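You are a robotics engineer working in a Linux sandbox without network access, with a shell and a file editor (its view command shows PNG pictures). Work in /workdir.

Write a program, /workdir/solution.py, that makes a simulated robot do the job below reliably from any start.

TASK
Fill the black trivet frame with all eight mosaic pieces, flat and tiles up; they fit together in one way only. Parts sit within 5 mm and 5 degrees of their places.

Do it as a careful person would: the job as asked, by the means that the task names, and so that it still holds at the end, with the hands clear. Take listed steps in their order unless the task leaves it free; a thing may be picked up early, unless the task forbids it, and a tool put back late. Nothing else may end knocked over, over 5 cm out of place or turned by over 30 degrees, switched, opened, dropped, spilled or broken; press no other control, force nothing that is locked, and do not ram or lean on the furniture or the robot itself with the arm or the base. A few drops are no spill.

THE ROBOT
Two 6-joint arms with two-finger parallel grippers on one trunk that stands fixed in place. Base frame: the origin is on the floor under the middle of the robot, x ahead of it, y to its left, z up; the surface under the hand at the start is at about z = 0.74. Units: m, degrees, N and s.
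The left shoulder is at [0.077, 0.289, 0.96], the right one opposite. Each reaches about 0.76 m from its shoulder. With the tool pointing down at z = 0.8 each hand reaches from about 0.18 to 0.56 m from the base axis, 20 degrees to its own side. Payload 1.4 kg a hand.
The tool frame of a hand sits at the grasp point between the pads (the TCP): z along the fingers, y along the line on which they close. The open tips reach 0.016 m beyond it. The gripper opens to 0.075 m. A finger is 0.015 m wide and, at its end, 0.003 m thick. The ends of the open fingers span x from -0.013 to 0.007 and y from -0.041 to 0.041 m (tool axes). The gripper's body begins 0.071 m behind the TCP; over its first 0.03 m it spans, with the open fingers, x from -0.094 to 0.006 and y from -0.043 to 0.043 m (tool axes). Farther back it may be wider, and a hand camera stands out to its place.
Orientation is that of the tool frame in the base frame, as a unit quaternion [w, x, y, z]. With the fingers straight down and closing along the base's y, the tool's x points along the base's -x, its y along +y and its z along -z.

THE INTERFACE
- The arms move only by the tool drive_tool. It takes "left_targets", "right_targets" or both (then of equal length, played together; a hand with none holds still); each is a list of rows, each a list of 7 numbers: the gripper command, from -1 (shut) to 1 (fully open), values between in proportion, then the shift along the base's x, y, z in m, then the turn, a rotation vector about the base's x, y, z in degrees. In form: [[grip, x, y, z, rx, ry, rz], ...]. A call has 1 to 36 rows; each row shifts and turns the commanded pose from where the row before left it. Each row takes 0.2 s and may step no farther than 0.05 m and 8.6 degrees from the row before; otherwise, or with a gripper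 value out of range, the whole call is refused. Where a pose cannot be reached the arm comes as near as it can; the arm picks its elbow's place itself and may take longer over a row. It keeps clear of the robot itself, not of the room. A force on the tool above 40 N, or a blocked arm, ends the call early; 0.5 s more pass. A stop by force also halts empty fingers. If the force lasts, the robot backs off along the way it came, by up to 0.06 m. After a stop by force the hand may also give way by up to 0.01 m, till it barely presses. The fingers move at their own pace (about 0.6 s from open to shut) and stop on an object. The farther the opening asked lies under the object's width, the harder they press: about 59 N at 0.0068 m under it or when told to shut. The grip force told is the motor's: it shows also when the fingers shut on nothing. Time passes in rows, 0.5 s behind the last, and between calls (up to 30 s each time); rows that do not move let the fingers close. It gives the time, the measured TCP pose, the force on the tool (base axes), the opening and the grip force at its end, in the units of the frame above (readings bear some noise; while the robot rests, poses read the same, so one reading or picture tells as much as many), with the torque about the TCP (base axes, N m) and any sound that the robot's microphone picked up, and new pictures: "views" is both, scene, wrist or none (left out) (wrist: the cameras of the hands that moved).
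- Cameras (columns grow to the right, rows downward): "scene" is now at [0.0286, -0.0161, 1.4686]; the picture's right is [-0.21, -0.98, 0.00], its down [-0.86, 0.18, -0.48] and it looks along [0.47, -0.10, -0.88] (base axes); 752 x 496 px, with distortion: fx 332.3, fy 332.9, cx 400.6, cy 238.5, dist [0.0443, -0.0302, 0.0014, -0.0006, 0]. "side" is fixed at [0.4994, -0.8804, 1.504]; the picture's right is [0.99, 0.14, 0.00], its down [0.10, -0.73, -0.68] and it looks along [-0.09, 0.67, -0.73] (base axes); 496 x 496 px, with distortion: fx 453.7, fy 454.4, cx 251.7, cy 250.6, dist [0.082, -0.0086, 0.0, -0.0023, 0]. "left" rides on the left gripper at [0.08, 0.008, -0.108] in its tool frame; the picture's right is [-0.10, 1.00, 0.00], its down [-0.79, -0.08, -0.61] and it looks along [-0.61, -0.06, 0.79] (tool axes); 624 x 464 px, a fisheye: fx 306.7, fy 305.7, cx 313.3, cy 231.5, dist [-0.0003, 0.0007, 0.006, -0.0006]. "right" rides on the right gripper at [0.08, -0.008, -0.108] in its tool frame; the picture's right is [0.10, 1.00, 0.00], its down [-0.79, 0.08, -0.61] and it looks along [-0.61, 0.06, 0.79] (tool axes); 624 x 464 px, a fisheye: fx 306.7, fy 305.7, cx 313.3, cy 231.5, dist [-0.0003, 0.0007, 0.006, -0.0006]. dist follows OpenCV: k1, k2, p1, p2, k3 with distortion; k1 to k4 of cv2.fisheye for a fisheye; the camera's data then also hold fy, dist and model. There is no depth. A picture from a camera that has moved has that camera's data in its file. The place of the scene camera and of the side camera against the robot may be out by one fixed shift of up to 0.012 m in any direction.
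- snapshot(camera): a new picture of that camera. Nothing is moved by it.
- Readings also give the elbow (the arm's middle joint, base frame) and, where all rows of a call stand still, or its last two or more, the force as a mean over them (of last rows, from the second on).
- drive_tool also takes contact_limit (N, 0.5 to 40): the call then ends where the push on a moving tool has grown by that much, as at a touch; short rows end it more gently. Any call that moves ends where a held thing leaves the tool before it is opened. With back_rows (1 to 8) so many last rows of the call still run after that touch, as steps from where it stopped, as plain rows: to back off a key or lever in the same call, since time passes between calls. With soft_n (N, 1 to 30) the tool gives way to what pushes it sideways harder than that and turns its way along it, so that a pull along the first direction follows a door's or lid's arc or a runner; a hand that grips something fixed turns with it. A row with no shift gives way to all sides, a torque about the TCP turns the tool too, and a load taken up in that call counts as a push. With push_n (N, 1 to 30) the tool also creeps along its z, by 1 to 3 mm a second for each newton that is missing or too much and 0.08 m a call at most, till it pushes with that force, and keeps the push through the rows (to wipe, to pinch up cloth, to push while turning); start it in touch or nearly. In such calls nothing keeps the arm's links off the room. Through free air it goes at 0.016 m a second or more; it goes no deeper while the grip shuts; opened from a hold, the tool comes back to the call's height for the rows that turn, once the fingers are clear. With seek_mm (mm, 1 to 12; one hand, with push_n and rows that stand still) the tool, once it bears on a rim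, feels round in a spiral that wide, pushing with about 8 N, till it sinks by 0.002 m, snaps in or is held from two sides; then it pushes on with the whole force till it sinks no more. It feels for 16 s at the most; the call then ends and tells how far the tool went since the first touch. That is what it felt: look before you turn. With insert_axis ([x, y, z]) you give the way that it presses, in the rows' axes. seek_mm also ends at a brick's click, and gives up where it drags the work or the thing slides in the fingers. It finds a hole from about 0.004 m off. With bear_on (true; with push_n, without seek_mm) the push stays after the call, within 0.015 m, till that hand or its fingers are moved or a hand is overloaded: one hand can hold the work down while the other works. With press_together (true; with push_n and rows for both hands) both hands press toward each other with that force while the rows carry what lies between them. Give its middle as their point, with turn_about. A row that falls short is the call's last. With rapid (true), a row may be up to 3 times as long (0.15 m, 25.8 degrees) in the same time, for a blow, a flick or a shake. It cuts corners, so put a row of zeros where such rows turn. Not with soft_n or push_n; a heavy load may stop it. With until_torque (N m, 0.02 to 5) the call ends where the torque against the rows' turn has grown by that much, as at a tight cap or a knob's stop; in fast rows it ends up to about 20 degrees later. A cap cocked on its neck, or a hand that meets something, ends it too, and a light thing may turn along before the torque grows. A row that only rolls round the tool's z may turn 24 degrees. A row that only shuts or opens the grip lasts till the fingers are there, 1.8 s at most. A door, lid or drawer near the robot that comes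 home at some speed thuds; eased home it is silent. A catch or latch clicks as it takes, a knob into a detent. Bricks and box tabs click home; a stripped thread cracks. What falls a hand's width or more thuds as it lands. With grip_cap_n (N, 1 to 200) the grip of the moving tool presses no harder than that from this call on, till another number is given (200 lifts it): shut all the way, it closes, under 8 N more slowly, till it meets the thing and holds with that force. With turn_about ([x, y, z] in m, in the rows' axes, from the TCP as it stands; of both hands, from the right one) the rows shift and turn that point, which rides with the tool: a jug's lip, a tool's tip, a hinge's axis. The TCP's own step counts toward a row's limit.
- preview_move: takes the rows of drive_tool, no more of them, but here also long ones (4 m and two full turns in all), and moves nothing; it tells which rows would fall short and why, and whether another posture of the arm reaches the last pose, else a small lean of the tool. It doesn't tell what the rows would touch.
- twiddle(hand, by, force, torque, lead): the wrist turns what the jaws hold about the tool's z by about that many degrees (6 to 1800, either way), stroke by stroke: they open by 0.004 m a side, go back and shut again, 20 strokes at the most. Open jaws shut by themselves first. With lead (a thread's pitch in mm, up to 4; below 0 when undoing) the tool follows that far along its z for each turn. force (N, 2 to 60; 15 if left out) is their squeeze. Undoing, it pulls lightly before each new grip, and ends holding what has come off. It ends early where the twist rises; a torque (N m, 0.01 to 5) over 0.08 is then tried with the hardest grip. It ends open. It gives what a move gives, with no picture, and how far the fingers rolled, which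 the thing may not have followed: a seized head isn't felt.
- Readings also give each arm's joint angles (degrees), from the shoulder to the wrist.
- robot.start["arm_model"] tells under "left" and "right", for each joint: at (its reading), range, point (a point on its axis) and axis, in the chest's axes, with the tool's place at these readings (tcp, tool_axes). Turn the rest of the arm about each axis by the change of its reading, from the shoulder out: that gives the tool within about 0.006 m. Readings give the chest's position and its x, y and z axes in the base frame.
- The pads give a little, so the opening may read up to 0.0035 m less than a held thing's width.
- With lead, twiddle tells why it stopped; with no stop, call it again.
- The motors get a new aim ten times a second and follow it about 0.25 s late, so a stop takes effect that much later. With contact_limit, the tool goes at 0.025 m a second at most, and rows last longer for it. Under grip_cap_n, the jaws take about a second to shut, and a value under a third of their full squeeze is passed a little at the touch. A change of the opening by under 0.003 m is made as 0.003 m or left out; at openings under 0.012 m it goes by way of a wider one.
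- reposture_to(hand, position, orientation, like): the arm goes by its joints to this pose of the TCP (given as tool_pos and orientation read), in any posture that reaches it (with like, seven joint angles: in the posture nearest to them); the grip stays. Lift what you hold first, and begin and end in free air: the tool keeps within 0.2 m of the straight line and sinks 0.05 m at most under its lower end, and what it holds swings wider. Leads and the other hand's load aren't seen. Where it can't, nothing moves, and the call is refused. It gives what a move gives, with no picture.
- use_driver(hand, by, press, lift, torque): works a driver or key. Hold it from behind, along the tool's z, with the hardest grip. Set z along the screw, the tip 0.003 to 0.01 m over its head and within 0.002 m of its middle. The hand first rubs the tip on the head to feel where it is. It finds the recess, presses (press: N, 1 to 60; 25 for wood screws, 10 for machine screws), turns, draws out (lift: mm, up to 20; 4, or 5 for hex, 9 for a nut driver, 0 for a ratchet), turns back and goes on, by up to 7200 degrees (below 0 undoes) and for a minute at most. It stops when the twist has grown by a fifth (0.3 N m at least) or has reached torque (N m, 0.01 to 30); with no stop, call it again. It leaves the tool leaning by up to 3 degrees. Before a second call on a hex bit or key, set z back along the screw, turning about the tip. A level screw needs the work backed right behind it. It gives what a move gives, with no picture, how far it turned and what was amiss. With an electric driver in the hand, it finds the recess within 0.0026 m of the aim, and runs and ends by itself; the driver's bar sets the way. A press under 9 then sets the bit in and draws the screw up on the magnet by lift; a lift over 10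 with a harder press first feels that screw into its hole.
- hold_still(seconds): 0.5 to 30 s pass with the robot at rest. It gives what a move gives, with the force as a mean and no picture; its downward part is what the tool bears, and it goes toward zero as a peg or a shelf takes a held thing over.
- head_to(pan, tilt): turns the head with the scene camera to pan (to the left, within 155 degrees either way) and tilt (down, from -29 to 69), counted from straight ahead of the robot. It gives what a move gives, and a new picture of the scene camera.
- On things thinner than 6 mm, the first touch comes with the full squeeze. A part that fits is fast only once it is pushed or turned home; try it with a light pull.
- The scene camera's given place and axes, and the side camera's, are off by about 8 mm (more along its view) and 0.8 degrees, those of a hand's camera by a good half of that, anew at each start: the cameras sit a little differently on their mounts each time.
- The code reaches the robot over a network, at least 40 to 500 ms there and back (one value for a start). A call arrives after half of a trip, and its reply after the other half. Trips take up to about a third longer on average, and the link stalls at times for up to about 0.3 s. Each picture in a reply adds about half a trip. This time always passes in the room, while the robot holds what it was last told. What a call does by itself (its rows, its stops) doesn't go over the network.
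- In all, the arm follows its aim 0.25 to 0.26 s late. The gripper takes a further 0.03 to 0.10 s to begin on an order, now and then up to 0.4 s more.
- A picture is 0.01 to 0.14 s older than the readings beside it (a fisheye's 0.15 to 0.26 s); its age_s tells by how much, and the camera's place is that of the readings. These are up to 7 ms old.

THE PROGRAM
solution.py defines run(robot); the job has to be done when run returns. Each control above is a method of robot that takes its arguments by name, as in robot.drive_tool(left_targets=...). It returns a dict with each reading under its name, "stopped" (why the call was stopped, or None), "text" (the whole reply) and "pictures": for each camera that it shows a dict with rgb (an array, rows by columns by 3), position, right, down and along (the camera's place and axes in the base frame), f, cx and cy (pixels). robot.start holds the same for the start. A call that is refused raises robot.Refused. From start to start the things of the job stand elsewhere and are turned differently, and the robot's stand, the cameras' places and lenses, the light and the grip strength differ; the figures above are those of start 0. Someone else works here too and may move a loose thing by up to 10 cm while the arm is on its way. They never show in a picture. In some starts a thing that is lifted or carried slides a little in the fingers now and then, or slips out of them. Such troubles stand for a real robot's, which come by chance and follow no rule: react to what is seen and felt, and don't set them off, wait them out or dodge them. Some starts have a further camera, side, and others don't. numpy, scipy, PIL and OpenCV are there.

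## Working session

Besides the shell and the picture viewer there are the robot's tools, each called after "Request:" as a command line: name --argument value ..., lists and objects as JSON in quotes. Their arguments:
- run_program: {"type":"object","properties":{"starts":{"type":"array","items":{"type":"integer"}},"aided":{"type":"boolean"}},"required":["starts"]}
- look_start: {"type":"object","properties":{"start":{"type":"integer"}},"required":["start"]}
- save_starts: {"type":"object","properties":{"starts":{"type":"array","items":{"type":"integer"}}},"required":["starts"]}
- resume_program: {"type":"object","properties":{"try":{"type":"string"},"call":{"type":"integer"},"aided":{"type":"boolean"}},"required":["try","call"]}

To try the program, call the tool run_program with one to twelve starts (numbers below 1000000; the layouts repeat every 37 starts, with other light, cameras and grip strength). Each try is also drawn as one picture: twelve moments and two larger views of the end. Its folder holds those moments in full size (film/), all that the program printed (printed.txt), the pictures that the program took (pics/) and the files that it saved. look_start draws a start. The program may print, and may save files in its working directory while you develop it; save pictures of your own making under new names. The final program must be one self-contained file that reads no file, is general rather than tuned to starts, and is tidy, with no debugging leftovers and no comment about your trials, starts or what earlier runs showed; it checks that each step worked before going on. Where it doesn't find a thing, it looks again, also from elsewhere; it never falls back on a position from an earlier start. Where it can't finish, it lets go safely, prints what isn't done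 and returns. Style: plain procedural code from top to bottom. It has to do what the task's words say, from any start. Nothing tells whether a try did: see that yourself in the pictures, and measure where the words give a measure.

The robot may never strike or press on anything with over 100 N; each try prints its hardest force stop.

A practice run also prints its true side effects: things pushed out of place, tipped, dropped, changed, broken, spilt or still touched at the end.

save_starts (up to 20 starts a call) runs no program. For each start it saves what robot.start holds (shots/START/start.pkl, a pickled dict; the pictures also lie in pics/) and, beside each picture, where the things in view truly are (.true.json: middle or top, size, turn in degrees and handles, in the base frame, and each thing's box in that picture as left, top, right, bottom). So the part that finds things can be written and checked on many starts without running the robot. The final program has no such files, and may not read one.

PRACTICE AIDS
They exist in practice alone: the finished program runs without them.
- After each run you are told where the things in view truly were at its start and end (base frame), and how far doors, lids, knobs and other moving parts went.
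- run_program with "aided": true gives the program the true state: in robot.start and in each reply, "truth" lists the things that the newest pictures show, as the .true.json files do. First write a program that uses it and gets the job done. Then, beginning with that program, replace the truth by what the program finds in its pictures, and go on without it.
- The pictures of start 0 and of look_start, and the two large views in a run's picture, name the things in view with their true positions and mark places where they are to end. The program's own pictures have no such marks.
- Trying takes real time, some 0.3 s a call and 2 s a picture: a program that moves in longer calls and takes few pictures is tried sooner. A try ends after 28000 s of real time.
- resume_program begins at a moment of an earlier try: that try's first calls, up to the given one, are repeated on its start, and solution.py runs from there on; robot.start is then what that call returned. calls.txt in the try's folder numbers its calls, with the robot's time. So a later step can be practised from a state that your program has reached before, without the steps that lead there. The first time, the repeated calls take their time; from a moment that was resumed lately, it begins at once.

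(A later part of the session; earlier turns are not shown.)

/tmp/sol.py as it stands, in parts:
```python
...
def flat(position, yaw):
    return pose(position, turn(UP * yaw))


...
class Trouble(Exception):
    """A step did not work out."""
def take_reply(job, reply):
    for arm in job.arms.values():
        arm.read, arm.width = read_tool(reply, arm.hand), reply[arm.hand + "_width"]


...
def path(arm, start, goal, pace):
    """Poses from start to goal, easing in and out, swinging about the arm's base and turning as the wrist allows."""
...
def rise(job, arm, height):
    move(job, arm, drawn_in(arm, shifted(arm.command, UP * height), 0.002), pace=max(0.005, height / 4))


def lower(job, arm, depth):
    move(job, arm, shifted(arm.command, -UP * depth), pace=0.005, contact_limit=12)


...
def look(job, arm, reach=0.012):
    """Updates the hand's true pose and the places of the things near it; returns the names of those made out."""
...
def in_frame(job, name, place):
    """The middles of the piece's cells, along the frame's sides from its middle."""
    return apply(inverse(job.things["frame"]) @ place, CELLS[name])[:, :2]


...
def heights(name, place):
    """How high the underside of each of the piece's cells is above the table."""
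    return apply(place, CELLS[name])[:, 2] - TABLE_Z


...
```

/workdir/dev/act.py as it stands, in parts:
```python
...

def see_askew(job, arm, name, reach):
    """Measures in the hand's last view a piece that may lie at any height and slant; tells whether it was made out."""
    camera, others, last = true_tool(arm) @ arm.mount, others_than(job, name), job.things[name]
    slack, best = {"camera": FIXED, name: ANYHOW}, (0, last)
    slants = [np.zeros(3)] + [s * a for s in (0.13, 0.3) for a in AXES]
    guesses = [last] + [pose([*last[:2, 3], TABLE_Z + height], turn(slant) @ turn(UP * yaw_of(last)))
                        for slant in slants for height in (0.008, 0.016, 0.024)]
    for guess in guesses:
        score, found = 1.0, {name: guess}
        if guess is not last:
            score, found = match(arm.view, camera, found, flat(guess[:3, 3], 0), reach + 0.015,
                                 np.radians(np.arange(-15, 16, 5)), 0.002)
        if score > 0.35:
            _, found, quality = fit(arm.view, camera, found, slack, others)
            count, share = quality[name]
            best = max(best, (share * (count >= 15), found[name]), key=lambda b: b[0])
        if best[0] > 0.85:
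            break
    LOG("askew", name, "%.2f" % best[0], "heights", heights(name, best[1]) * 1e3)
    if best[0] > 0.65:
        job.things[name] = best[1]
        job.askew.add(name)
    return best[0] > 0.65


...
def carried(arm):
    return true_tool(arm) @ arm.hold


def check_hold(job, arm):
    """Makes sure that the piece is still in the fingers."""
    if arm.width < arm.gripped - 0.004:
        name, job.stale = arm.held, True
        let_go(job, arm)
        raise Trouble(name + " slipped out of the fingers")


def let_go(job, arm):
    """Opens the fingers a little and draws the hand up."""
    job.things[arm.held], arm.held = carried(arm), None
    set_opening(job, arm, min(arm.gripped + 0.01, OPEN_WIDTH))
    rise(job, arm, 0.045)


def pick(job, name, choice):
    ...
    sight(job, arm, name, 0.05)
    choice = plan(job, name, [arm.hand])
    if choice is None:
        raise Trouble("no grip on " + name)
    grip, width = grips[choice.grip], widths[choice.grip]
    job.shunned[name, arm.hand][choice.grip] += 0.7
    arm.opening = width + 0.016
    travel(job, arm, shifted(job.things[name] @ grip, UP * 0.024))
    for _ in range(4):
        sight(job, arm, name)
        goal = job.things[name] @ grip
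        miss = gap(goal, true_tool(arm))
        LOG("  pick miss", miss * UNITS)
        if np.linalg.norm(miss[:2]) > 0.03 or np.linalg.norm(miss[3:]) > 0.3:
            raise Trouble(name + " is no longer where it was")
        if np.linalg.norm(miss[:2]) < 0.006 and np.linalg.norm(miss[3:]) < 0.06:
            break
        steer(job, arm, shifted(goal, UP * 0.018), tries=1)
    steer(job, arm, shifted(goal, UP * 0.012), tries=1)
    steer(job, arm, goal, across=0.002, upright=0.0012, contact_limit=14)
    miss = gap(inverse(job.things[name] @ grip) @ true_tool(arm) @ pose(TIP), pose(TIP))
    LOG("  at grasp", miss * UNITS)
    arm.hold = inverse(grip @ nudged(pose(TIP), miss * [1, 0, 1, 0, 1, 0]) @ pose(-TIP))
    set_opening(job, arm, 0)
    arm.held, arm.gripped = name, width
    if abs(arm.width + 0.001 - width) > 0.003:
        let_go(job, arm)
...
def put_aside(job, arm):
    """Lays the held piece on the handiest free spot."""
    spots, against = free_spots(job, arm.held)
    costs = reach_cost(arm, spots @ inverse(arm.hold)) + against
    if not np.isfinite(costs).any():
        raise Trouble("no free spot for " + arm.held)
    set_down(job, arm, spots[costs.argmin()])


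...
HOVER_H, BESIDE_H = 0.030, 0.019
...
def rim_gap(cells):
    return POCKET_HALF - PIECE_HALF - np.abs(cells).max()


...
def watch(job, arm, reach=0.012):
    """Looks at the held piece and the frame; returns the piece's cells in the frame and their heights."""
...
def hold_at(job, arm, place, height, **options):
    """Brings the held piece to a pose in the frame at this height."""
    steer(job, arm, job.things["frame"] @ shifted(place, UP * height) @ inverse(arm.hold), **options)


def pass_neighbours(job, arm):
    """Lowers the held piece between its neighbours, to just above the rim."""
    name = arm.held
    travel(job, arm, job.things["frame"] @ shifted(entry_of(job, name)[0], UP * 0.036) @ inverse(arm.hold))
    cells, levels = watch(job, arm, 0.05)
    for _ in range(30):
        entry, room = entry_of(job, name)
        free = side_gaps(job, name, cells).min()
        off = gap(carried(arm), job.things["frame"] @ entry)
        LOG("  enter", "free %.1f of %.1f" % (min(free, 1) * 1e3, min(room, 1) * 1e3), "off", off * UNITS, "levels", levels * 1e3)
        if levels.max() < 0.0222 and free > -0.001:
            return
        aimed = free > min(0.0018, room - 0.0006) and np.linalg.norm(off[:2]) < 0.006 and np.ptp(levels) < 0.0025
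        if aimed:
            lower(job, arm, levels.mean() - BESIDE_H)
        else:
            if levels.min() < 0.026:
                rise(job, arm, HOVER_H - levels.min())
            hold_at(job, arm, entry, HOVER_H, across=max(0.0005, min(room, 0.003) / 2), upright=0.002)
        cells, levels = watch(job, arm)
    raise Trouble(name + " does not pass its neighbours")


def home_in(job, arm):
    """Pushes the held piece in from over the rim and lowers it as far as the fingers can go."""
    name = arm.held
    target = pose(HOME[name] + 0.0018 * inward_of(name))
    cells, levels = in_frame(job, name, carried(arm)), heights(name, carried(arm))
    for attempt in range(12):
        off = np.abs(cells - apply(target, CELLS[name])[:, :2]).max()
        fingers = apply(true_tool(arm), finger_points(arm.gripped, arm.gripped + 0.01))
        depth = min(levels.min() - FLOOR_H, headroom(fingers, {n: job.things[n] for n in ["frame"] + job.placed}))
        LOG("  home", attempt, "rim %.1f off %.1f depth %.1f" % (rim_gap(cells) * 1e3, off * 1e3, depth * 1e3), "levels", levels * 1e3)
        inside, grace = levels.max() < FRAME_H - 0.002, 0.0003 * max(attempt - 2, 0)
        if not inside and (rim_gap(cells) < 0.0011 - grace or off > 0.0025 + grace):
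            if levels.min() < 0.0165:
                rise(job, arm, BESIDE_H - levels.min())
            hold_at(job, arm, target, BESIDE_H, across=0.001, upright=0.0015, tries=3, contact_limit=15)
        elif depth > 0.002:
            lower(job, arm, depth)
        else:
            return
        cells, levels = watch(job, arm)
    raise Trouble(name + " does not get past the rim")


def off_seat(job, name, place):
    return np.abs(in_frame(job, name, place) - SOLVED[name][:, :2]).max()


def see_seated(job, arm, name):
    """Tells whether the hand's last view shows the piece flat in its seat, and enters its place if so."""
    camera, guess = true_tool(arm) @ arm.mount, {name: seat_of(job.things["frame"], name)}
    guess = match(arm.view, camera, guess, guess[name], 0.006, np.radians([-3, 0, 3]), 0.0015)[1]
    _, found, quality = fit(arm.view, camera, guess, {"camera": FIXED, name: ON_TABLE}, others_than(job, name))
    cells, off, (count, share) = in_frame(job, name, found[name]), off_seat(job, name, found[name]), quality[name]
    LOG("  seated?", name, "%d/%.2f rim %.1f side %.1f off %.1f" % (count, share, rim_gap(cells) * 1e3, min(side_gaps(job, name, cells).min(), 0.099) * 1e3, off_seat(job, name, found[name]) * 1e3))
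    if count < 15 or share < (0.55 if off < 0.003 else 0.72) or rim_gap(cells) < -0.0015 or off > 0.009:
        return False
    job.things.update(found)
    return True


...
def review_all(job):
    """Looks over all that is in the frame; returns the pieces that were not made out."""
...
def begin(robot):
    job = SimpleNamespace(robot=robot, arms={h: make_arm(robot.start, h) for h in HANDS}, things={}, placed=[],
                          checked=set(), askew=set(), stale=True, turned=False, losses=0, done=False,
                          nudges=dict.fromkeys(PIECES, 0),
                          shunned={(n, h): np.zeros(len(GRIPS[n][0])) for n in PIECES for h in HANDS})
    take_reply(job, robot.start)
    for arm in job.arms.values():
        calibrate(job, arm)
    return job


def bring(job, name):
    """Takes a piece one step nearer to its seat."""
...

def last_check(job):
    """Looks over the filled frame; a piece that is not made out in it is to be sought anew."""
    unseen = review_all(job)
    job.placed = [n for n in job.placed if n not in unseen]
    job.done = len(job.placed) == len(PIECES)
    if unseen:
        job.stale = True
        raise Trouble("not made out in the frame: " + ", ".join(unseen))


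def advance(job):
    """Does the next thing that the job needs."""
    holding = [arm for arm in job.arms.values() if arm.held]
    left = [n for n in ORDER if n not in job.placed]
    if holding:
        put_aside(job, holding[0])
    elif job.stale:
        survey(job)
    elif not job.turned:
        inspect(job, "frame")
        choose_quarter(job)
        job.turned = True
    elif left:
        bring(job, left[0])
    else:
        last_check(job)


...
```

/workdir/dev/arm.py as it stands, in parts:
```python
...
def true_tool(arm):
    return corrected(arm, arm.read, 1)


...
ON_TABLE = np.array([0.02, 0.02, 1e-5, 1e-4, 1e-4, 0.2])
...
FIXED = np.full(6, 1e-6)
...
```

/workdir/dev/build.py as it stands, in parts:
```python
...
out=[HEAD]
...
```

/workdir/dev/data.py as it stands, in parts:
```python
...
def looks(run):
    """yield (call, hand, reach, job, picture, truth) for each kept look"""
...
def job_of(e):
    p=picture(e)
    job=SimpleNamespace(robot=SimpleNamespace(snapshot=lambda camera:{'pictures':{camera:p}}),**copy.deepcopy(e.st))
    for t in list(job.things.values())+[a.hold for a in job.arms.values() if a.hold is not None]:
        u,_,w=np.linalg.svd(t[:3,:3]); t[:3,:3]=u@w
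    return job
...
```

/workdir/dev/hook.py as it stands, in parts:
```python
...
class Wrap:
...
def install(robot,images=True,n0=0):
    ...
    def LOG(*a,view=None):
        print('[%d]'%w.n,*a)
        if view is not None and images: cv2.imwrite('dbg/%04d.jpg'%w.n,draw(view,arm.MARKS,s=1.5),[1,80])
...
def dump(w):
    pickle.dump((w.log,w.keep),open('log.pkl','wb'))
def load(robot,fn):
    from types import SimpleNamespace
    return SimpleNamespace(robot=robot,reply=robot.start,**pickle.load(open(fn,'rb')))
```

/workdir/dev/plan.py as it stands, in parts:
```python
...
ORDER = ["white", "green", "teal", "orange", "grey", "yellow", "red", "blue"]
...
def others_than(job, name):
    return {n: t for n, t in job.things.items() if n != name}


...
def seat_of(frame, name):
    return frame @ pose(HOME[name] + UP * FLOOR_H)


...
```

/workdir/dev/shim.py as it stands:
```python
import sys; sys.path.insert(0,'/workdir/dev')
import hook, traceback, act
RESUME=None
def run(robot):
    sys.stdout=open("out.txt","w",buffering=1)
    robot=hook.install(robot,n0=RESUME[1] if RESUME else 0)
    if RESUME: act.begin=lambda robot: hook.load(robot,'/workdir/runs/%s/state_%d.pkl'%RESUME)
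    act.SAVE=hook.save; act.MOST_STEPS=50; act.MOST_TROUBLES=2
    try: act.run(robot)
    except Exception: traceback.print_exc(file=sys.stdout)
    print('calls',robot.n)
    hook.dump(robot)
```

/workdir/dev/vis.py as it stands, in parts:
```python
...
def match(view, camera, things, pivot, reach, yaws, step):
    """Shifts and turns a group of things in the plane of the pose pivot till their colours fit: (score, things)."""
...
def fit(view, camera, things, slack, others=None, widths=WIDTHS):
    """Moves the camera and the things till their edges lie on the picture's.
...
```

```bash
cd /workdir && mkdir -p dev/old/pre_stall && cp dev/{vis,arm,plan,act}.py dev/old/pre_stall/ && python - <<'EOF'
def sub(path, a, b):
    s=open(path).read()
    assert s.count(a)==1, (path,a,s.count(a))
    open(path,'w').write(s.replace(a,b))
c='dev/act.py'
sub(c,'''    """Lays the held piece on the handiest free spot."""
    spots''','''    """Lifts the held piece clear and lays it on the handiest free spot."""
    rise(job, arm, 0.025)
    look(job, arm)
    check_hold(job, arm)
    spots''')
sub(c,'''def pass_neighbours(job, arm):
    """Lowers the held piece between its neighbours, to just above the rim."""''','''def sink(job, arm, depth):
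    """Lowers the held piece and looks; returns its cells in the frame, their heights, and whether it went down."""
    before = heights(arm.held, carried(arm)).mean()
    lower(job, arm, depth)
    cells, levels = watch(job, arm)
    return cells, levels, levels.mean() < before - 0.001


def pass_neighbours(job, arm):
    """Lowers the held piece between its neighbours, to just above the rim; tells whether it got there."""''')
sub(c,'''    for _ in range(30):
        entry, room''','''    for _ in range(14):
        entry, room''')
sub(c,'''        if levels.max() < 0.0222 and free > -0.001:
            return
        aimed = free > min(0.0018, room - 0.0006) and np.linalg.norm(off[:2]) < 0.006 and np.ptp(levels) < 0.0025
        if aimed:
            lower(job, arm, levels.mean() - BESIDE_H)
        else:
            if levels.min() < 0.026:
                rise(job, arm, HOVER_H - levels.min())
            hold_at(job, arm, entry, HOVER_H, across=max(0.0005, min(room, 0.003) / 2), upright=0.002)
        cells, levels = watch(job, arm)
    raise Trouble(name + " does not pass its neighbours")
''','''        if levels.max() < 0.0222 and free > -0.001:
            return True
        if free > min(0.0018, room - 0.0006) and np.linalg.norm(off[:2]) < 0.006 and np.ptp(levels) < 0.0025:
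            cells, levels, sunk = sink(job, arm, levels.mean() - BESIDE_H)
            if not sunk:
                break
        else:
            if levels.min() < 0.026:
                rise(job, arm, HOVER_H - levels.min())
            hold_at(job, arm, entry, HOVER_H, across=max(0.0005, min(room, 0.003) / 2), upright=0.002)
            cells, levels = watch(job, arm)
    return False
''')
sub(c,'''    """Pushes the held piece in from over the rim and lowers it as far as the fingers can go."""
    name = arm.held
''','''    """Pushes the held piece in from over the rim and lowers it as far as it goes; tells whether it may be let go."""
    name, stalls = arm.held, 0
''')
sub(c,'''contact_limit=15)
        elif depth > 0.002:
            lower(job, arm, depth)
        else:
            return
        cells, levels = watch(job, arm)
    raise Trouble(name + " does not get past the rim")
''','''contact_limit=15)
            cells, levels = watch(job, arm)
            stalls = 0
        elif depth > 0.002 and stalls < 2:
            cells, levels, sunk = sink(job, arm, depth)
            stalls = 0 if sunk else stalls + 1
            on_neighbour = stalls and levels.max() > 0.021
            if on_neighbour:
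                break
        else:
            return True
    return False
''')
sub(c,'''    pass_neighbours(job, arm)
    home_in(job, arm)
    let_go(job, arm)
''','''    for _ in range(4):
        if pass_neighbours(job, arm) and home_in(job, arm):
            break
        LOG("  blocked", name)
        rise(job, arm, 0.022)
        watch(job, arm)
    else:
        job.doubtful = True
        raise Trouble(name + " does not go into its seat")
    let_go(job, arm)
''')
sub(c,'''stale=True, turned=False, losses=0, done=False,''','''stale=True, doubtful=False, turned=False, losses=0, done=False,''')
sub(c,'''def last_check(job):
    """Looks over the filled frame; a piece that is not made out in it is to be sought anew."""
    unseen = review_all(job)
''','''def check_frame(job):
    """Looks over what lies in the frame; a piece that is not made out there is to be sought anew."""
    unseen, job.doubtful = review_all(job), False
''')
sub(c,'''    elif left:
        bring(job, left[0])
    else:
        last_check(job)''','''    elif left and not job.doubtful:
        bring(job, left[0])
    else:
        check_frame(job)''')
EOF
python dev/build.py /tmp/sol.py; ls runs/032_start202/*.pkl; sed -n 250,264p runs/031_start202/calls.txt | tr '\n' ';'
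cat > dev/shim_x.py <<'EOF'
# resume of another try of the same start with a borrowed state
import sys; sys.path.insert(0,'/workdir/dev')
import hook, traceback, act
def run(robot):
    sys.stdout=open("out.txt","w",buffering=1)
    robot=hook.install(robot,n0=261)
    def begin(robot):
        job=hook.load(robot,'/workdir/runs/032_start202/state_202.pkl'); act.take_reply(job,robot.start)
        for a in job.arms.values(): a.command=a.read
        job.stale=True; job.doubtful=False
        return job
    act.begin=begin
    act.SAVE=hook.save; act.MOST_STEPS=50; act.MOST_TROUBLES=7
    try: act.run(robot)
    except Exception: traceback.print_exc(file=sys.stdout)
    print('calls',robot.n)
    hook.dump(robot)
EOF
cp dev/shim_x.py solution.py; sed -i 's/act.MOST_TROUBLES=2/act.MOST_TROUBLES=9/' dev/shim.py
```

```text
1597 lines; long: []
runs/032_start202/log.pkl
runs/032_start202/state_123.pkl
runs/032_start202/state_150.pkl
runs/032_start202/state_177.pkl
runs/032_start202/state_202.pkl
runs/032_start202/state_237.pkl
runs/032_start202/state_25.pkl
runs/032_start202/state_268.pkl
runs/032_start202/state_270.pkl
runs/032_start202/state_5.pkl
runs/032_start202/state_50.pkl
runs/032_start202/state_69.pkl
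runs/032_start202/state_7.pkl
runs/032_start202/state_97.pkl
250 439.1 s drive_tool;251 439.2 s snapshot;252 441.5 s drive_tool;253 441.7 s snapshot;254 444.0 s drive_tool;255 444.2 s snapshot;256 451.2 s drive_tool;257 451.3 s snapshot;258 453.3 s drive_tool;259 454.8 s drive_tool;260 456.1 s drive_tool;261 458.4 s drive_tool;262 458.6 s snapshot;263 462.3 s drive_tool;264 462.4 s snapshot;
```

Request:
resume_program --try "runs/031_start202" --call 261 --aided true

```text
start 202: the program ran to its end; ended at 723 s after 140 calls; force stops 1, the hardest at 40 N; side effects: none; picture: runs/033_start202/film.png
truly, at the start (base frame, m): trivet frame middle [0.445, -0.236, 0.747], turned 101.0 degrees; mosaic piece middle [0.366, -0.508, 0.748], turned -96.0 degrees; mosaic piece middle [0.67, 0.213, 0.748], turned 171.0 degrees; mosaic piece middle [0.537, -0.417, 0.748], turned -86.0 degrees; mosaic piece middle [0.386, -0.065, 0.748], turned -149.0 degrees; mosaic piece middle [0.406, -0.415, 0.748], turned -82.0 degrees; mosaic piece middle [0.428, 0.132, 0.748], turned -63.0 degrees; mosaic piece middle [0.47, -0.555, 0.748], turned -103.0 degrees; mosaic piece middle [0.515, 0.003, 0.748], turned -39.0 degrees
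truly, at the end (base frame, m): trivet frame middle [0.445, -0.236, 0.747], turned 101.0 degrees; mosaic piece middle [0.465, -0.207, 0.756], turned 11.0 degrees; mosaic piece middle [0.396, -0.259, 0.756], turned 12.0 degrees; mosaic piece middle [0.398, -0.193, 0.756], turned 11.0 degrees; mosaic piece middle [0.465, -0.272, 0.756], turned 11.0 degrees; mosaic piece middle [0.503, -0.265, 0.756], turned 10.0 degrees; mosaic piece middle [0.415, -0.282, 0.756], turned 11.0 degrees; mosaic piece middle [0.431, -0.227, 0.756], turned 11.0 degrees; mosaic piece middle [0.477, -0.192, 0.756], turned 11.0 degrees
```

```bash
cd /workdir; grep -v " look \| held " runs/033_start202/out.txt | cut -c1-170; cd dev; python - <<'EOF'
import pickle,numpy as np
log,keep=pickle.load(open('/workdir/runs/033_start202/log.pkl','rb'))
for i,(k,kw,r) in enumerate(log,262):
    if r.get('stopped') and 'as much' not in r['stopped']: print(i,r['stopped'],r['right_ft_force'])
print(max(np.linalg.norm(r['right_ft_force']) for k,kw,r in log if 'right_ft_force' in r))
EOF
```

```text
[263] survey frame 0.90 [ 44.7 -23.6] 11
[263] survey red 0.90 [44.  -2.3] -62
[263] survey blue 0.89 [ 54. -42.] -88
--- saved at call 263 clock 465.9 placed 6
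[263] plan red right 19 lean 14 cost 3.9 direct
[265] plan red right 19 lean 14 cost 3.8 direct
[267]   pick miss [ -0.    0.3 -29.    0.2  -0.3   0.1]
[270]   at grasp [-1.1  0.1 -0.9 -0.   0.  -0.2]
[275]   enter free 5.0 of 4.1 off [-0.9  2.9 40.3 -1.5 -0.7  0.7] levels [39.8 40.5 41.2 39.6 39.4]
[277]   enter free 4.5 of 3.7 off [-1.   2.3 23.7 -1.  -0.4  0.7] levels [23.3 23.8 24.3 23.2 23.1]
[279]   blocked red
[283]   enter free 5.4 of 4.1 off [ 2.1  1.8 39.3 -0.2 -0.2  0.2] levels [39.3 39.4 39.5 39.2 39.1]
[285]   enter free 4.1 of 4.2 off [ 0.3  0.1 22.9 -0.2  0.2  0.1] levels [22.7 22.8 22.9 22.8 22.9]
[287]   blocked red
[291]   enter free 5.8 of 4.3 off [ 1.2  1.9 36.   0.2  0.5  0.2] levels [36.  35.9 35.7 36.2 36.4]
[293]   enter free 5.1 of 4.1 off [-0.1  1.6 22.6  0.2  0.3  0.1] levels [22.6 22.5 22.4 22.7 22.8]
[295]   blocked red
[299]   enter free 5.5 of 4.1 off [ 0.8  1.7 35.7  0.1  0.2  0.3] levels [35.7 35.6 35.5 35.8 35.9]
[301]   enter free 4.7 of 4.1 off [-0.5  1.4 22.8  0.3  0.3  0.2] levels [22.9 22.8 22.6 23.  23.1]
[303]   blocked red
Trouble: red does not go into its seat
--- saved at call 305 clock 541.5 placed 6
[312]   set down [-0.4 -0.2 -0.1 -0.3 -0.2]
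--- saved at call 315 clock 563.1 placed 6
[317]   seated? white 48/0.98 rim 2.4 side -0.1 off 2.0
[317]   seated? green 60/0.97 rim 1.2 side 0.5 off 2.6
[317]   seated? teal 60/0.88 rim 1.3 side -1.9 off 2.9
[317]   seated? orange 60/0.98 rim 27.0 side -2.1 off 0.7
[317]   seated? grey 51/0.94 rim 0.4 side -1.9 off 0.6
[317]   seated? yellow 35/0.47 rim 29.2 side -2.2 off 2.9
[317] askew yellow 0.99 heights [7.1 7.3 6.9]
--- saved at call 317 clock 567.7 placed 5
[317] plan yellow right 12 lean 5 cost 3.8 direct
[319] plan yellow right 13 lean 14 cost 3.9 direct
[321]   pick miss [ -0.5  -0.6 -24.6   1.4  -1.1  -0.5]
[324]   at grasp [ 0.6 -0.2 -0.3 -0.1  0.1  0. ]
[329]   enter free 5.7 of 3.9 off [ 1.4  1.8 41.5  0.6  0.  -0.1] levels [41.7 41.4 41.6]
[331]   enter free 5.4 of 4.1 off [ 0.8  2.5 16.9  0.2  0.2 -0.1] levels [16.9 16.8 17. ]
[331]   home 0 rim 20.6 off 6.4 depth 1.1 levels [16.9 16.8 17. ]
[334]   home 1 rim 25.0 off 2.0 depth 3.5 levels [19.3 19.4 19.5]
[336]   home 2 rim 24.8 off 2.2 depth 2.2 levels [17.6 17.7 17.8]
[338]   home 3 rim 25.1 off 1.9 depth 0.9 levels [16.5 16.6 16.6]
[341]   seated? yellow 36/0.84 rim 26.6 side 0.3 off 1.0
--- saved at call 341 clock 606.8 placed 6
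[341] plan red right 18 lean 5 cost 3.9 direct
[343] plan red right 18 lean 5 cost 3.9 direct
[345]   pick miss [ -2.    0.8 -29.1  -0.1   0.4   0.5]
[348]   at grasp [-0.6 -0.3 -0.1 -0.1 -0.1 -0.1]
[354]   enter free -7.2 of 4.2 off [ -3.  -12.1  39.3  -1.6  -0.1  -0.3] levels [38.5 39.2 39.9 38.6 38.7]
[357]   enter free 3.1 of 4.1 off [ 0.6 -0.8 31.6  0.3  0.2  0.2] levels [31.7 31.6 31.4 31.8 31.8]
[359]   enter free 3.1 of 4.4 off [ 0.5 -1.1 18.8  0.2  0.5  0.1] levels [18.7 18.6 18.5 18.9 19.1]
[359]   home 0 rim -2.6 off 5.4 depth 4.2 levels [18.7 18.6 18.5 18.9 19.1]
[362]   home 1 rim 1.2 off 1.6 depth 3.8 levels [18.  17.8 17.6 18.7 19.3]
[364]   home 2 rim 2.1 off 0.7 depth 0.6 levels [15.3 15.3 15.4 15.3 15.3]
[367]   seated? red 58/0.93 rim 2.2 side -0.1 off 2.9
--- saved at call 367 clock 656.1 placed 7
[367] plan blue right 7 lean 14 cost 2.8 direct
[370] plan blue right 7 lean 14 cost 2.8 direct
[372]   pick miss [  0.7   0.3 -28.7  -0.6   0.2  -0.1]
[377]   at grasp [-0.6  0.3 -1.2  0.   0.1  0.1]
[382]   enter free -6.7 of 3.1 off [ -1.9 -12.1  40.3   0.4   0.5  -0.6] levels [40.2 40.4 40.6 40.4]
[385]   enter free 1.7 of 2.8 off [ 1.1  0.6 30.3  0.2  0.1  0.1] levels [30.3 30.3 30.3 30.3]
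[388]   enter free 4.3 of 2.9 off [-1.3 -0.3 30.4  0.1  0.4  0.4] levels [30.3 30.5 30.6 30.6]
[390]   enter free 4.6 of 3.1 off [-1.5 -0.1 21.9 -0.1  0.3  0.2] levels [21.7 21.9 22.  22. ]
[390]   home 0 rim -6.0 off 8.8 depth 7.7 levels [21.7 21.9 22.  22. ]
[393]   home 1 rim 1.1 off 1.7 depth 5.8 levels [19.4 19.5 19.7 19.8]
[395]   home 2 rim 1.2 off 1.6 depth 1.3 levels [14.8 15.  15.2 15.2]
[398]   seated? blue 48/0.91 rim 1.4 side -0.4 off 0.7
--- saved at call 398 clock 712.2 placed 8
[400]   seated? white 48/1.00 rim -0.0 side 0.5 off 1.0
[400]   seated? green 60/0.97 rim 0.7 side 0.2 off 0.6
[400]   seated? teal 60/0.90 rim 1.0 side -0.4 off 0.1
[400]   seated? orange 60/0.98 rim 27.1 side -0.2 off 0.8
[400]   seated? grey 47/1.00 rim 0.1 side -0.4 off 1.3
[400]   seated? yellow 36/0.96 rim 27.6 side -0.2 off 1.1
[400]   seated? red 51/0.97 rim 1.2 side 0.1 off 1.4
[400]   seated? blue 48/0.94 rim 1.3 side 0.1 off 0.7
--- saved at call 400 clock 715.7 placed 8
Done: all eight pieces lie in the frame.
calls 401
12.302032352420474
```

```bash
cd /workdir/dev && cp old/sol_031.py ../solution.py && cat data.py; nproc
```

```text
import pickle,glob,os,json,copy,cv2,numpy as np
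from types import SimpleNamespace
def looks(run):
    """yield (call, hand, reach, job, picture, truth) for each kept look"""
    run=glob.glob('/workdir/runs/%s*'%run)[0]
    log,keep=pickle.load(open(run+'/log.pkl','rb'))
    fs=[f for f in sorted(glob.glob(run+'/pics/*.png'),key=lambda f:int(os.path.basename(f).split('_')[0])) if f.endswith(('left.png','right.png')) and not os.path.basename(f).startswith('000')]
    js=[json.load(open(f[:-3]+'json')) for f in fs]; k=0; out=[]
    for n,hand,reach,st,pic in keep:
        while not(fs[k].endswith(hand+'.png') and np.allclose(js[k]['position'],pic['position'],atol=2e-4)): k+=1
        out.append(SimpleNamespace(n=n,hand=hand,reach=reach,st=st,pic=pic,file=fs[k])); k+=1
    return out
def picture(e): return {**e.pic,'rgb':cv2.imread(e.file)[...,::-1].copy()}
def job_of(e):
    p=picture(e)
    job=SimpleNamespace(robot=SimpleNamespace(snapshot=lambda camera:{'pictures':{camera:p}}),**copy.deepcopy(e.st))
    for t in list(job.things.values())+[a.hold for a in job.arms.values() if a.hold is not None]:
        u,_,w=np.linalg.svd(t[:3,:3]); t[:3,:3]=u@w
    return job
def truths(run):
    run=glob.glob('/workdir/runs/%s*'%run)[0]
    log,keep=pickle.load(open(run+'/log.pkl','rb')); n0=keep[0][0]-1-[i for i,l in enumerate(log) if l[0]=='snapshot' and np.allclose(list(l[2]['pictures'].values())[0]['position'],keep[0][4]['position'])][-1]
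    return {i+1+n0:l[2].get('truth') for i,l in enumerate(log)}
SIZE={'frame':(173,173),'yellow':(51,51),'white':(51,77),'blue':(77,51),'teal':(77,77),'grey':(51,77),'green':(77,77),'orange':(77,77),'red':(77,77)}
def identify(truth,est):
    """name -> truth entry, for estimated poses"""
    out={}
    for n,T in est.items():
        c=[(np.linalg.norm(np.array(t['centre'][:2])-T[:2,3])+.03*abs((np.radians(t['yaw'])-np.arctan2(T[1,0],T[0,0])+np.pi)%(2*np.pi)-np.pi)*(n!='frame'),i) for i,t in enumerate(truth or []) if 'size' in t and t['name'] in('mosaic piece','trivet frame') and tuple(int(round(s*1000)) for s in t['size'][:2])==SIZE[n]]
        if c and min(c)[0]<.04: out[n]=truth[min(c)[1]]
    return out
def errors(truth,est,eye):
    """errors (radial, tangential, z in mm, yaw, est tilt, true tilt) after aligning the map on the things that are not held"""
    tr=identify(truth,est); wrap=lambda a:(a+np.pi)%(2*np.pi)-np.pi
    ns=list(tr)
    if not ns: return {}
    P=np.array([est[n][:3,3]+est[n][:3,2]*(.0075 if n=='frame' else .008) for n in ns]); Q=np.array([tr[n]['centre'] for n in ns],float)
    Q[:,2]=[.7475 if n=='frame' else (tr[n]['centre'][2]+np.mean(tr[n]['foot_top_z'])*(tr[n]['tilt']==0))/(1+(tr[n]['tilt']==0)) for n in ns]
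    dy=np.array([wrap((np.radians(tr[n]['yaw'])-np.arctan2(est[n][1,0],est[n][0,0]))*(4 if n=='frame' else 1))/(4 if n=='frame' else 1) for n in ns])
    return ns,P,Q,dy,tr
def rel_errors(truth,est,eye,target,refs):
    r=errors(truth,est,eye)
    if not r or target not in r[0]: return None
    ns,P,Q,dy,tr=r; m=np.array([n!=target for n in ns]); ref=np.array([n in refs and n!=target for n in ns])
    if not ref.any(): return None
    p,q=P[m,:2]-P[m,:2].mean(0),Q[m,:2]-Q[m,:2].mean(0); L=.06**2
    a=((p[:,0]*q[:,1]-p[:,1]*q[:,0]).sum()+L*dy[m].sum())/((p*p).sum()+L*m.sum())
    R=np.array([[np.cos(a),-np.sin(a)],[np.sin(a),np.cos(a)]]); E=P[:,:2]@R.T-Q[:,:2]; i=ns.index(target)
    e=E[i]-E[ref].mean(0); o=P[i,:2]-eye[:2]; o/=np.linalg.norm(o)
    return np.array([e@o*1e3,(o[0]*e[1]-o[1]*e[0])*1e3,(P[i,2]-Q[i,2])*1e3,np.degrees(a-dy[i]),np.degrees(np.arccos(min(1,est[target][2,2]))),tr[target]['tilt']])
2
```

```bash
cd /workdir/dev && cat > t29.py <<'EOF'
# colour score of seated pieces (true cases) and of empty seats (pieces not yet placed), in the looks used by review
import sys,re,glob
from act import *
import data
np.set_printoptions(precision=2,suppress=True,linewidth=200)
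pos,neg=[],[]
for run in sorted(sum((glob.glob('/workdir/runs/%s*'%r) for r in sys.argv[1:]),[])):
    ev={}
    for l in open(run+'/out.txt'):
        m=re.match(r'\[(\d+)\]   seated\? (\w+)',l)
        if m: ev.setdefault(int(m[1]),[]).append(m[2])
    for e in data.looks(run.split('/')[-1]):
        if e.n not in ev: continue
        job=data.job_of(e); a=job.arms[e.hand]; look(job,a,e.reach)
        cam=true_tool(a)@a.mount
        for name in ev[e.n]+[n for n in ORDER if n not in job.placed and n not in ev[e.n] and n not in job.askew][:2]:
            g={name:seat_of(job.things['frame'],name)}
            score,g=match(a.view,cam,g,g[name],0.006,np.radians([-3,0,3]),0.0015)
            _,f,q=fit(a.view,cam,g,{'camera':FIXED,name:ON_TABLE},others_than(job,name))
            (pos if name in ev[e.n] else neg).append((score,q[name][1],q[name][0],off_seat(job,name,f[name]),name,run[-12:],e.n))
print('seated',len(pos)); [print('  %.2f %.2f %d %.4f %s %s %d'%p) for p in sorted(pos)[:10]]
print('empty',len(neg)); [print('  %.2f %.2f %d %.4f %s %s %d'%p) for p in sorted(neg,reverse=True)[:6]]
print('empty by edges'); [print('  %.2f %.2f %d %.4f %s %s %d'%p) for p in sorted([p for p in neg if p[2]>=15],key=lambda p:-p[1])[:8]]
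EOF
(timeout 550 python t29.py 026 029 > /tmp/a.txt 2>&1 &) ; timeout 550 python t29.py 027 032 028_start3 028_start4 > /tmp/b.txt 2>&1; sleep 20; cat /tmp/a.txt /tmp/b.txt
```

```text
seated 290
  0.00 0.09 18 0.0030 red s/028_start4 241
  0.00 0.61 31 0.0250 green s/028_start4 65
  0.19 0.97 44 0.0019 white /028_start34 247
  0.47 0.85 46 0.0018 blue /027_start22 274
  0.56 0.98 58 0.0034 orange /028_start48 179
  0.58 0.90 48 0.0005 white /027_start19 51
  0.64 0.86 48 0.0033 white /027_start24 59
  0.65 0.93 46 0.0015 white /027_start25 50
  0.70 0.89 60 0.0011 orange /027_start22 121
  0.71 0.96 48 0.0010 white /027_start25 281
empty 237
  0.19 0.31 60 0.0057 grey /027_start23 80
  0.15 0.38 47 0.0041 grey /027_start20 148
  0.14 0.26 60 0.0108 grey /028_start32 150
  0.13 0.25 60 0.0037 grey /027_start23 123
  0.13 0.31 60 0.0058 grey /027_start21 108
  0.12 0.20 60 0.0051 grey /028_start48 149
empty by edges
  0.00 0.67 47 0.0011 blue s/028_start4 241
  0.00 0.57 48 0.0031 blue /028_start34 214
  0.00 0.53 37 0.0039 blue /027_start20 210
  0.00 0.53 31 0.0030 blue /028_start48 229
  0.00 0.53 41 0.0030 blue /028_start34 191
  0.00 0.51 36 0.0124 blue /027_start22 201
  0.00 0.50 60 0.0042 red 032_start202 202
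  0.00 0.49 46 0.0067 blue /027_start27 222
```

```bash
cd /workdir && cat /tmp/a.txt; python - <<'EOF'
def sub(path, a, b):
    s=open(path).read()
    assert s.count(a)==1, (path,a,s.count(a))
    open(path,'w').write(s.replace(a,b))
c='dev/act.py'
sub(c,'''def see_askew(job, arm, name, reach):''','''def credit(score, count, share):
    """The share of a piece's edges that fit; nought if few are in view, or if a middling fit lacks its colour."""
    return share * (count >= 15 and (score > 0.3 or share > 0.85))


def see_askew(job, arm, name, reach):''')
sub(c,'''        score, found = 1.0, {name: guess}
        if guess is not last:
            score, found = match(arm.view, camera, found, flat(guess[:3, 3], 0), reach + 0.015,
                                 np.radians(np.arange(-15, 16, 5)), 0.002)
        if score > 0.35:
            _, found, quality = fit(arm.view, camera, found, slack, others)
            count, share = quality[name]
            best = max(best, (share * (count >= 15), found[name]), key=lambda b: b[0])
''','''        span, yaws = (0, [0.0]) if guess is last else (reach + 0.015, np.radians(np.arange(-15, 16, 5)))
        score, found = match(arm.view, camera, {name: guess}, flat(guess[:3, 3], 0), span, yaws, 0.002)
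        if score > 0.35 or guess is last:
            _, found, quality = fit(arm.view, camera, found, slack, others)
            best = max(best, (credit(score, *quality[name]), found[name]), key=lambda b: b[0])
''')
sub(c,'''    guess = match(arm.view, camera, guess, guess[name], 0.006, np.radians([-3, 0, 3]), 0.0015)[1]
''','''    score, guess = match(arm.view, camera, guess, guess[name], 0.006, np.radians([-3, 0, 3]), 0.0015)
''')
sub(c,'''    cells, off, (count, share) = in_frame(job, name, found[name]), off_seat(job, name, found[name]), quality[name]
''','''    cells, off = in_frame(job, name, found[name]), off_seat(job, name, found[name])
''')
sub(c,'''"%d/%.2f rim %.1f side %.1f off %.1f" % (count, share, rim_gap''','''"%d/%.2f col %.2f rim %.1f side %.1f off %.1f" % (*quality[name], score, rim_gap''')
sub(c,'''    if count < 15 or share < (0.55 if off < 0.003 else 0.72) or rim_gap(cells) < -0.0015 or off > 0.009:''','''    if credit(score, *quality[name]) < (0.55 if off < 0.003 else 0.72) or rim_gap(cells) < -0.0015 or off > 0.009:''')
EOF
python dev/build.py /tmp/sol.py; cd dev; cat > t30.py <<'EOF'
# old against new see_askew on the logged cases
import sys,re,glob,copy,importlib.util
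from act import *
import act,data
sp=importlib.util.spec_from_file_location('oldact','/workdir/dev/old/pre_stall/act.py'); old=importlib.util.module_from_spec(sp); sp.loader.exec_module(old)
np.set_printoptions(precision=1,suppress=True,linewidth=200)
for run in sorted(sum((glob.glob('/workdir/runs/%s*'%r) for r in sys.argv[1:]),[])):
    ev={}
    for l in open(run+'/out.txt'):
        m=re.match(r'\[(\d+)\] askew (\w+) (.*)',l)
        if m: ev.setdefault(int(m[1]),[]).append((m[2],m[3]))
    if not ev: continue
    for e in data.looks(run.split('/')[-1]):
        for name,txt in ev.get(e.n,[]):
            res=[]
            for f in (old.see_askew,act.see_askew):
                job=data.job_of(e); a=job.arms[e.hand]; look(job,a,e.reach)
                ok=f(job,a,name,0.005); res.append('%s %s %s'%(ok,job.things[name][:2,3]*1e3,heights(name,job.things[name])*1e3))
            print(run[-12:],e.n,name,txt[:4],'SAME' if res[0]==res[1] else '',' | '.join(res[:1] if res[0]==res[1] else res))
EOF
timeout 550 python t30.py 024 025 026 027 028 029 033 2>&1 | cut -c1-220
```

```text
seated 423
  0.57 0.99 59 0.0020 orange /026_start14 109
  0.60 0.80 48 0.0042 white s/026_start5 50
  0.63 0.98 48 0.0021 white 029_start107 58
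  0.65 0.91 48 0.0019 white 029_start139 55
  0.70 0.92 36 0.0015 yellow /026_start14 189
  0.70 0.96 48 0.0027 white /029_start70 52
  0.71 0.85 58 0.0013 grey /026_start18 163
  0.72 0.84 47 0.0011 white /026_start15 52
  0.73 0.91 48 0.0013 white s/026_start5 81
  0.73 0.89 47 0.0038 white s/026_start8 55
empty 236
  0.16 0.17 60 0.0047 grey s/026_start7 131
  0.16 0.29 31 0.0139 grey s/026_start7 152
  0.15 0.19 60 0.0034 grey s/026_start5 128
  0.14 0.34 41 0.0207 grey 029_start176 241
  0.13 0.28 57 0.0050 grey /026_start18 78
  0.12 0.34 54 0.0051 grey 029_start176 130
empty by edges
  0.00 0.52 45 0.0044 blue 029_start139 331
  0.05 0.50 43 0.0054 grey /026_start14 109
  0.07 0.49 37 0.0035 grey /029_start65 269
  0.00 0.49 42 0.0071 blue s/026_start7 266
  0.05 0.48 37 0.0026 grey /026_start17 165
  0.00 0.48 43 0.0063 blue /026_start18 245
  0.00 0.48 22 0.0021 yellow s/026_start9 204
  0.00 0.47 45 0.0044 blue 029_start176 298
1599 lines; long: []
/024_start36 426 blue 0.94 SAME True [ 575.8 -304.8] [11.2 13.2 15.2 15.7]
/024_start36 428 blue 0.92 SAME True [ 576.7 -307.1] [ 9.3 11.8 14.3 13.8]
s/025_start3 179 yellow 0.91 SAME True [402.7   2.5] [7.6 7.8 7.6]
s/025_start4 54 green 0.00 SAME False [243.6 195. ] [-0.5 -0.5 -0.5 -0.5 -0.5]
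s/025_start4 63 green 0.44 SAME False [259.9 217.6] [0. 0. 0. 0. 0.]
s/025_start4 72 green 0.00 SAME False [242.2 195.4] [-0. -0. -0. -0. -0.]
s/025_start4 81 green 0.00 SAME False [243.2 194.8] [-0. -0. -0. -0. -0.]
/026_start13 337 grey 0.81 SAME True [396.   -0.6] [12.1 11.2 10.3 12.4 10.5]
/026_start13 339 grey 0.85 SAME True [396.4  -5.1] [18.9 16.6 14.4 19.5 15. ]
/026_start13 341 grey 0.90 SAME True [397.   -0.9] [8.6 8.4 8.3 8.5 8.2]
/026_start13 343 grey 0.88 SAME True [396.7  -1.4] [12.1 11.2 10.3 12.6 10.7]
/026_start13 347 grey 0.86 SAME True [396.1  -4.1] [18.3 16.1 14.  19.1 14.7]
/026_start13 349 grey 0.89 SAME True [396.   -2.4] [14.9 13.5 12.1 15.3 12.5]
s/026_start5 79 green 0.97 SAME True [ 655.6 -162.5] [8.2 8.4 8.3 8.1 8.1]
s/026_start8 305 grey 0.86 SAME True [420.3 -69.6] [18.5 16.3 14.1 19.4 15. ]
s/026_start8 307 grey 0.85 SAME True [419.7 -69.1] [18.8 16.6 14.3 19.4 14.9]
s/026_start8 311 grey 0.86 SAME True [420.3 -70.5] [18.9 16.7 14.4 19.6 15.1]
s/026_start8 313 grey 0.89 SAME True [419.7 -69.2] [18.9 16.7 14.4 19.4 15. ]
s/026_start8 317 grey 0.86 SAME True [420.3 -70.3] [18.8 16.5 14.3 19.7 15.2]
s/026_start8 319 grey 0.91 SAME True [419.5 -69.5] [19.2 16.8 14.5 19.9 15.2]
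s/026_start8 323 grey 0.87 SAME True [420.3 -69.4] [18.3 16.2 14.1 19.2 15. ]
s/026_start8 339 grey 0.87 SAME True [419.7 -67.2] [14.6 13.  11.4 14.7 11.6]
/027_start20 117 orange 0.66 SAME False [ 318.4 -620. ] [0. 0. 0. 0. 0.]
/027_start20 120 orange 0.47 SAME False [ 338.7 -614.4] [10.2  2.2 21.2 13.2 24.2]
/027_start25 31 white 0.94 SAME True [398.8 -47.6] [2.6 1.5 1.7 2. ]
/028_start70 62 green 0.58 SAME False [794.3 196.5] [0. 0. 0. 0. 0.]
/028_start70 73 green 0.62 SAME False [794.9 197.2] [0. 0. 0. 0. 0.]
/028_start70 84 green 0.53 SAME False [793.  198.3] [0. 0. 0. 0. 0.]
/028_start70 95 green 0.23 SAME False [793.7 196.1] [0. 0. 0. 0. 0.]
033_start202 317 yellow 0.99 SAME True [ 458.1 -179. ] [7.1 7.3 6.9]
```

```bash
cd /workdir && cp dev/shim.py solution.py && grep -n "RESUME=\|MOST" solution.py
```

```text
3:RESUME=None
8:    act.SAVE=hook.save; act.MOST_STEPS=50; act.MOST_TROUBLES=9
```

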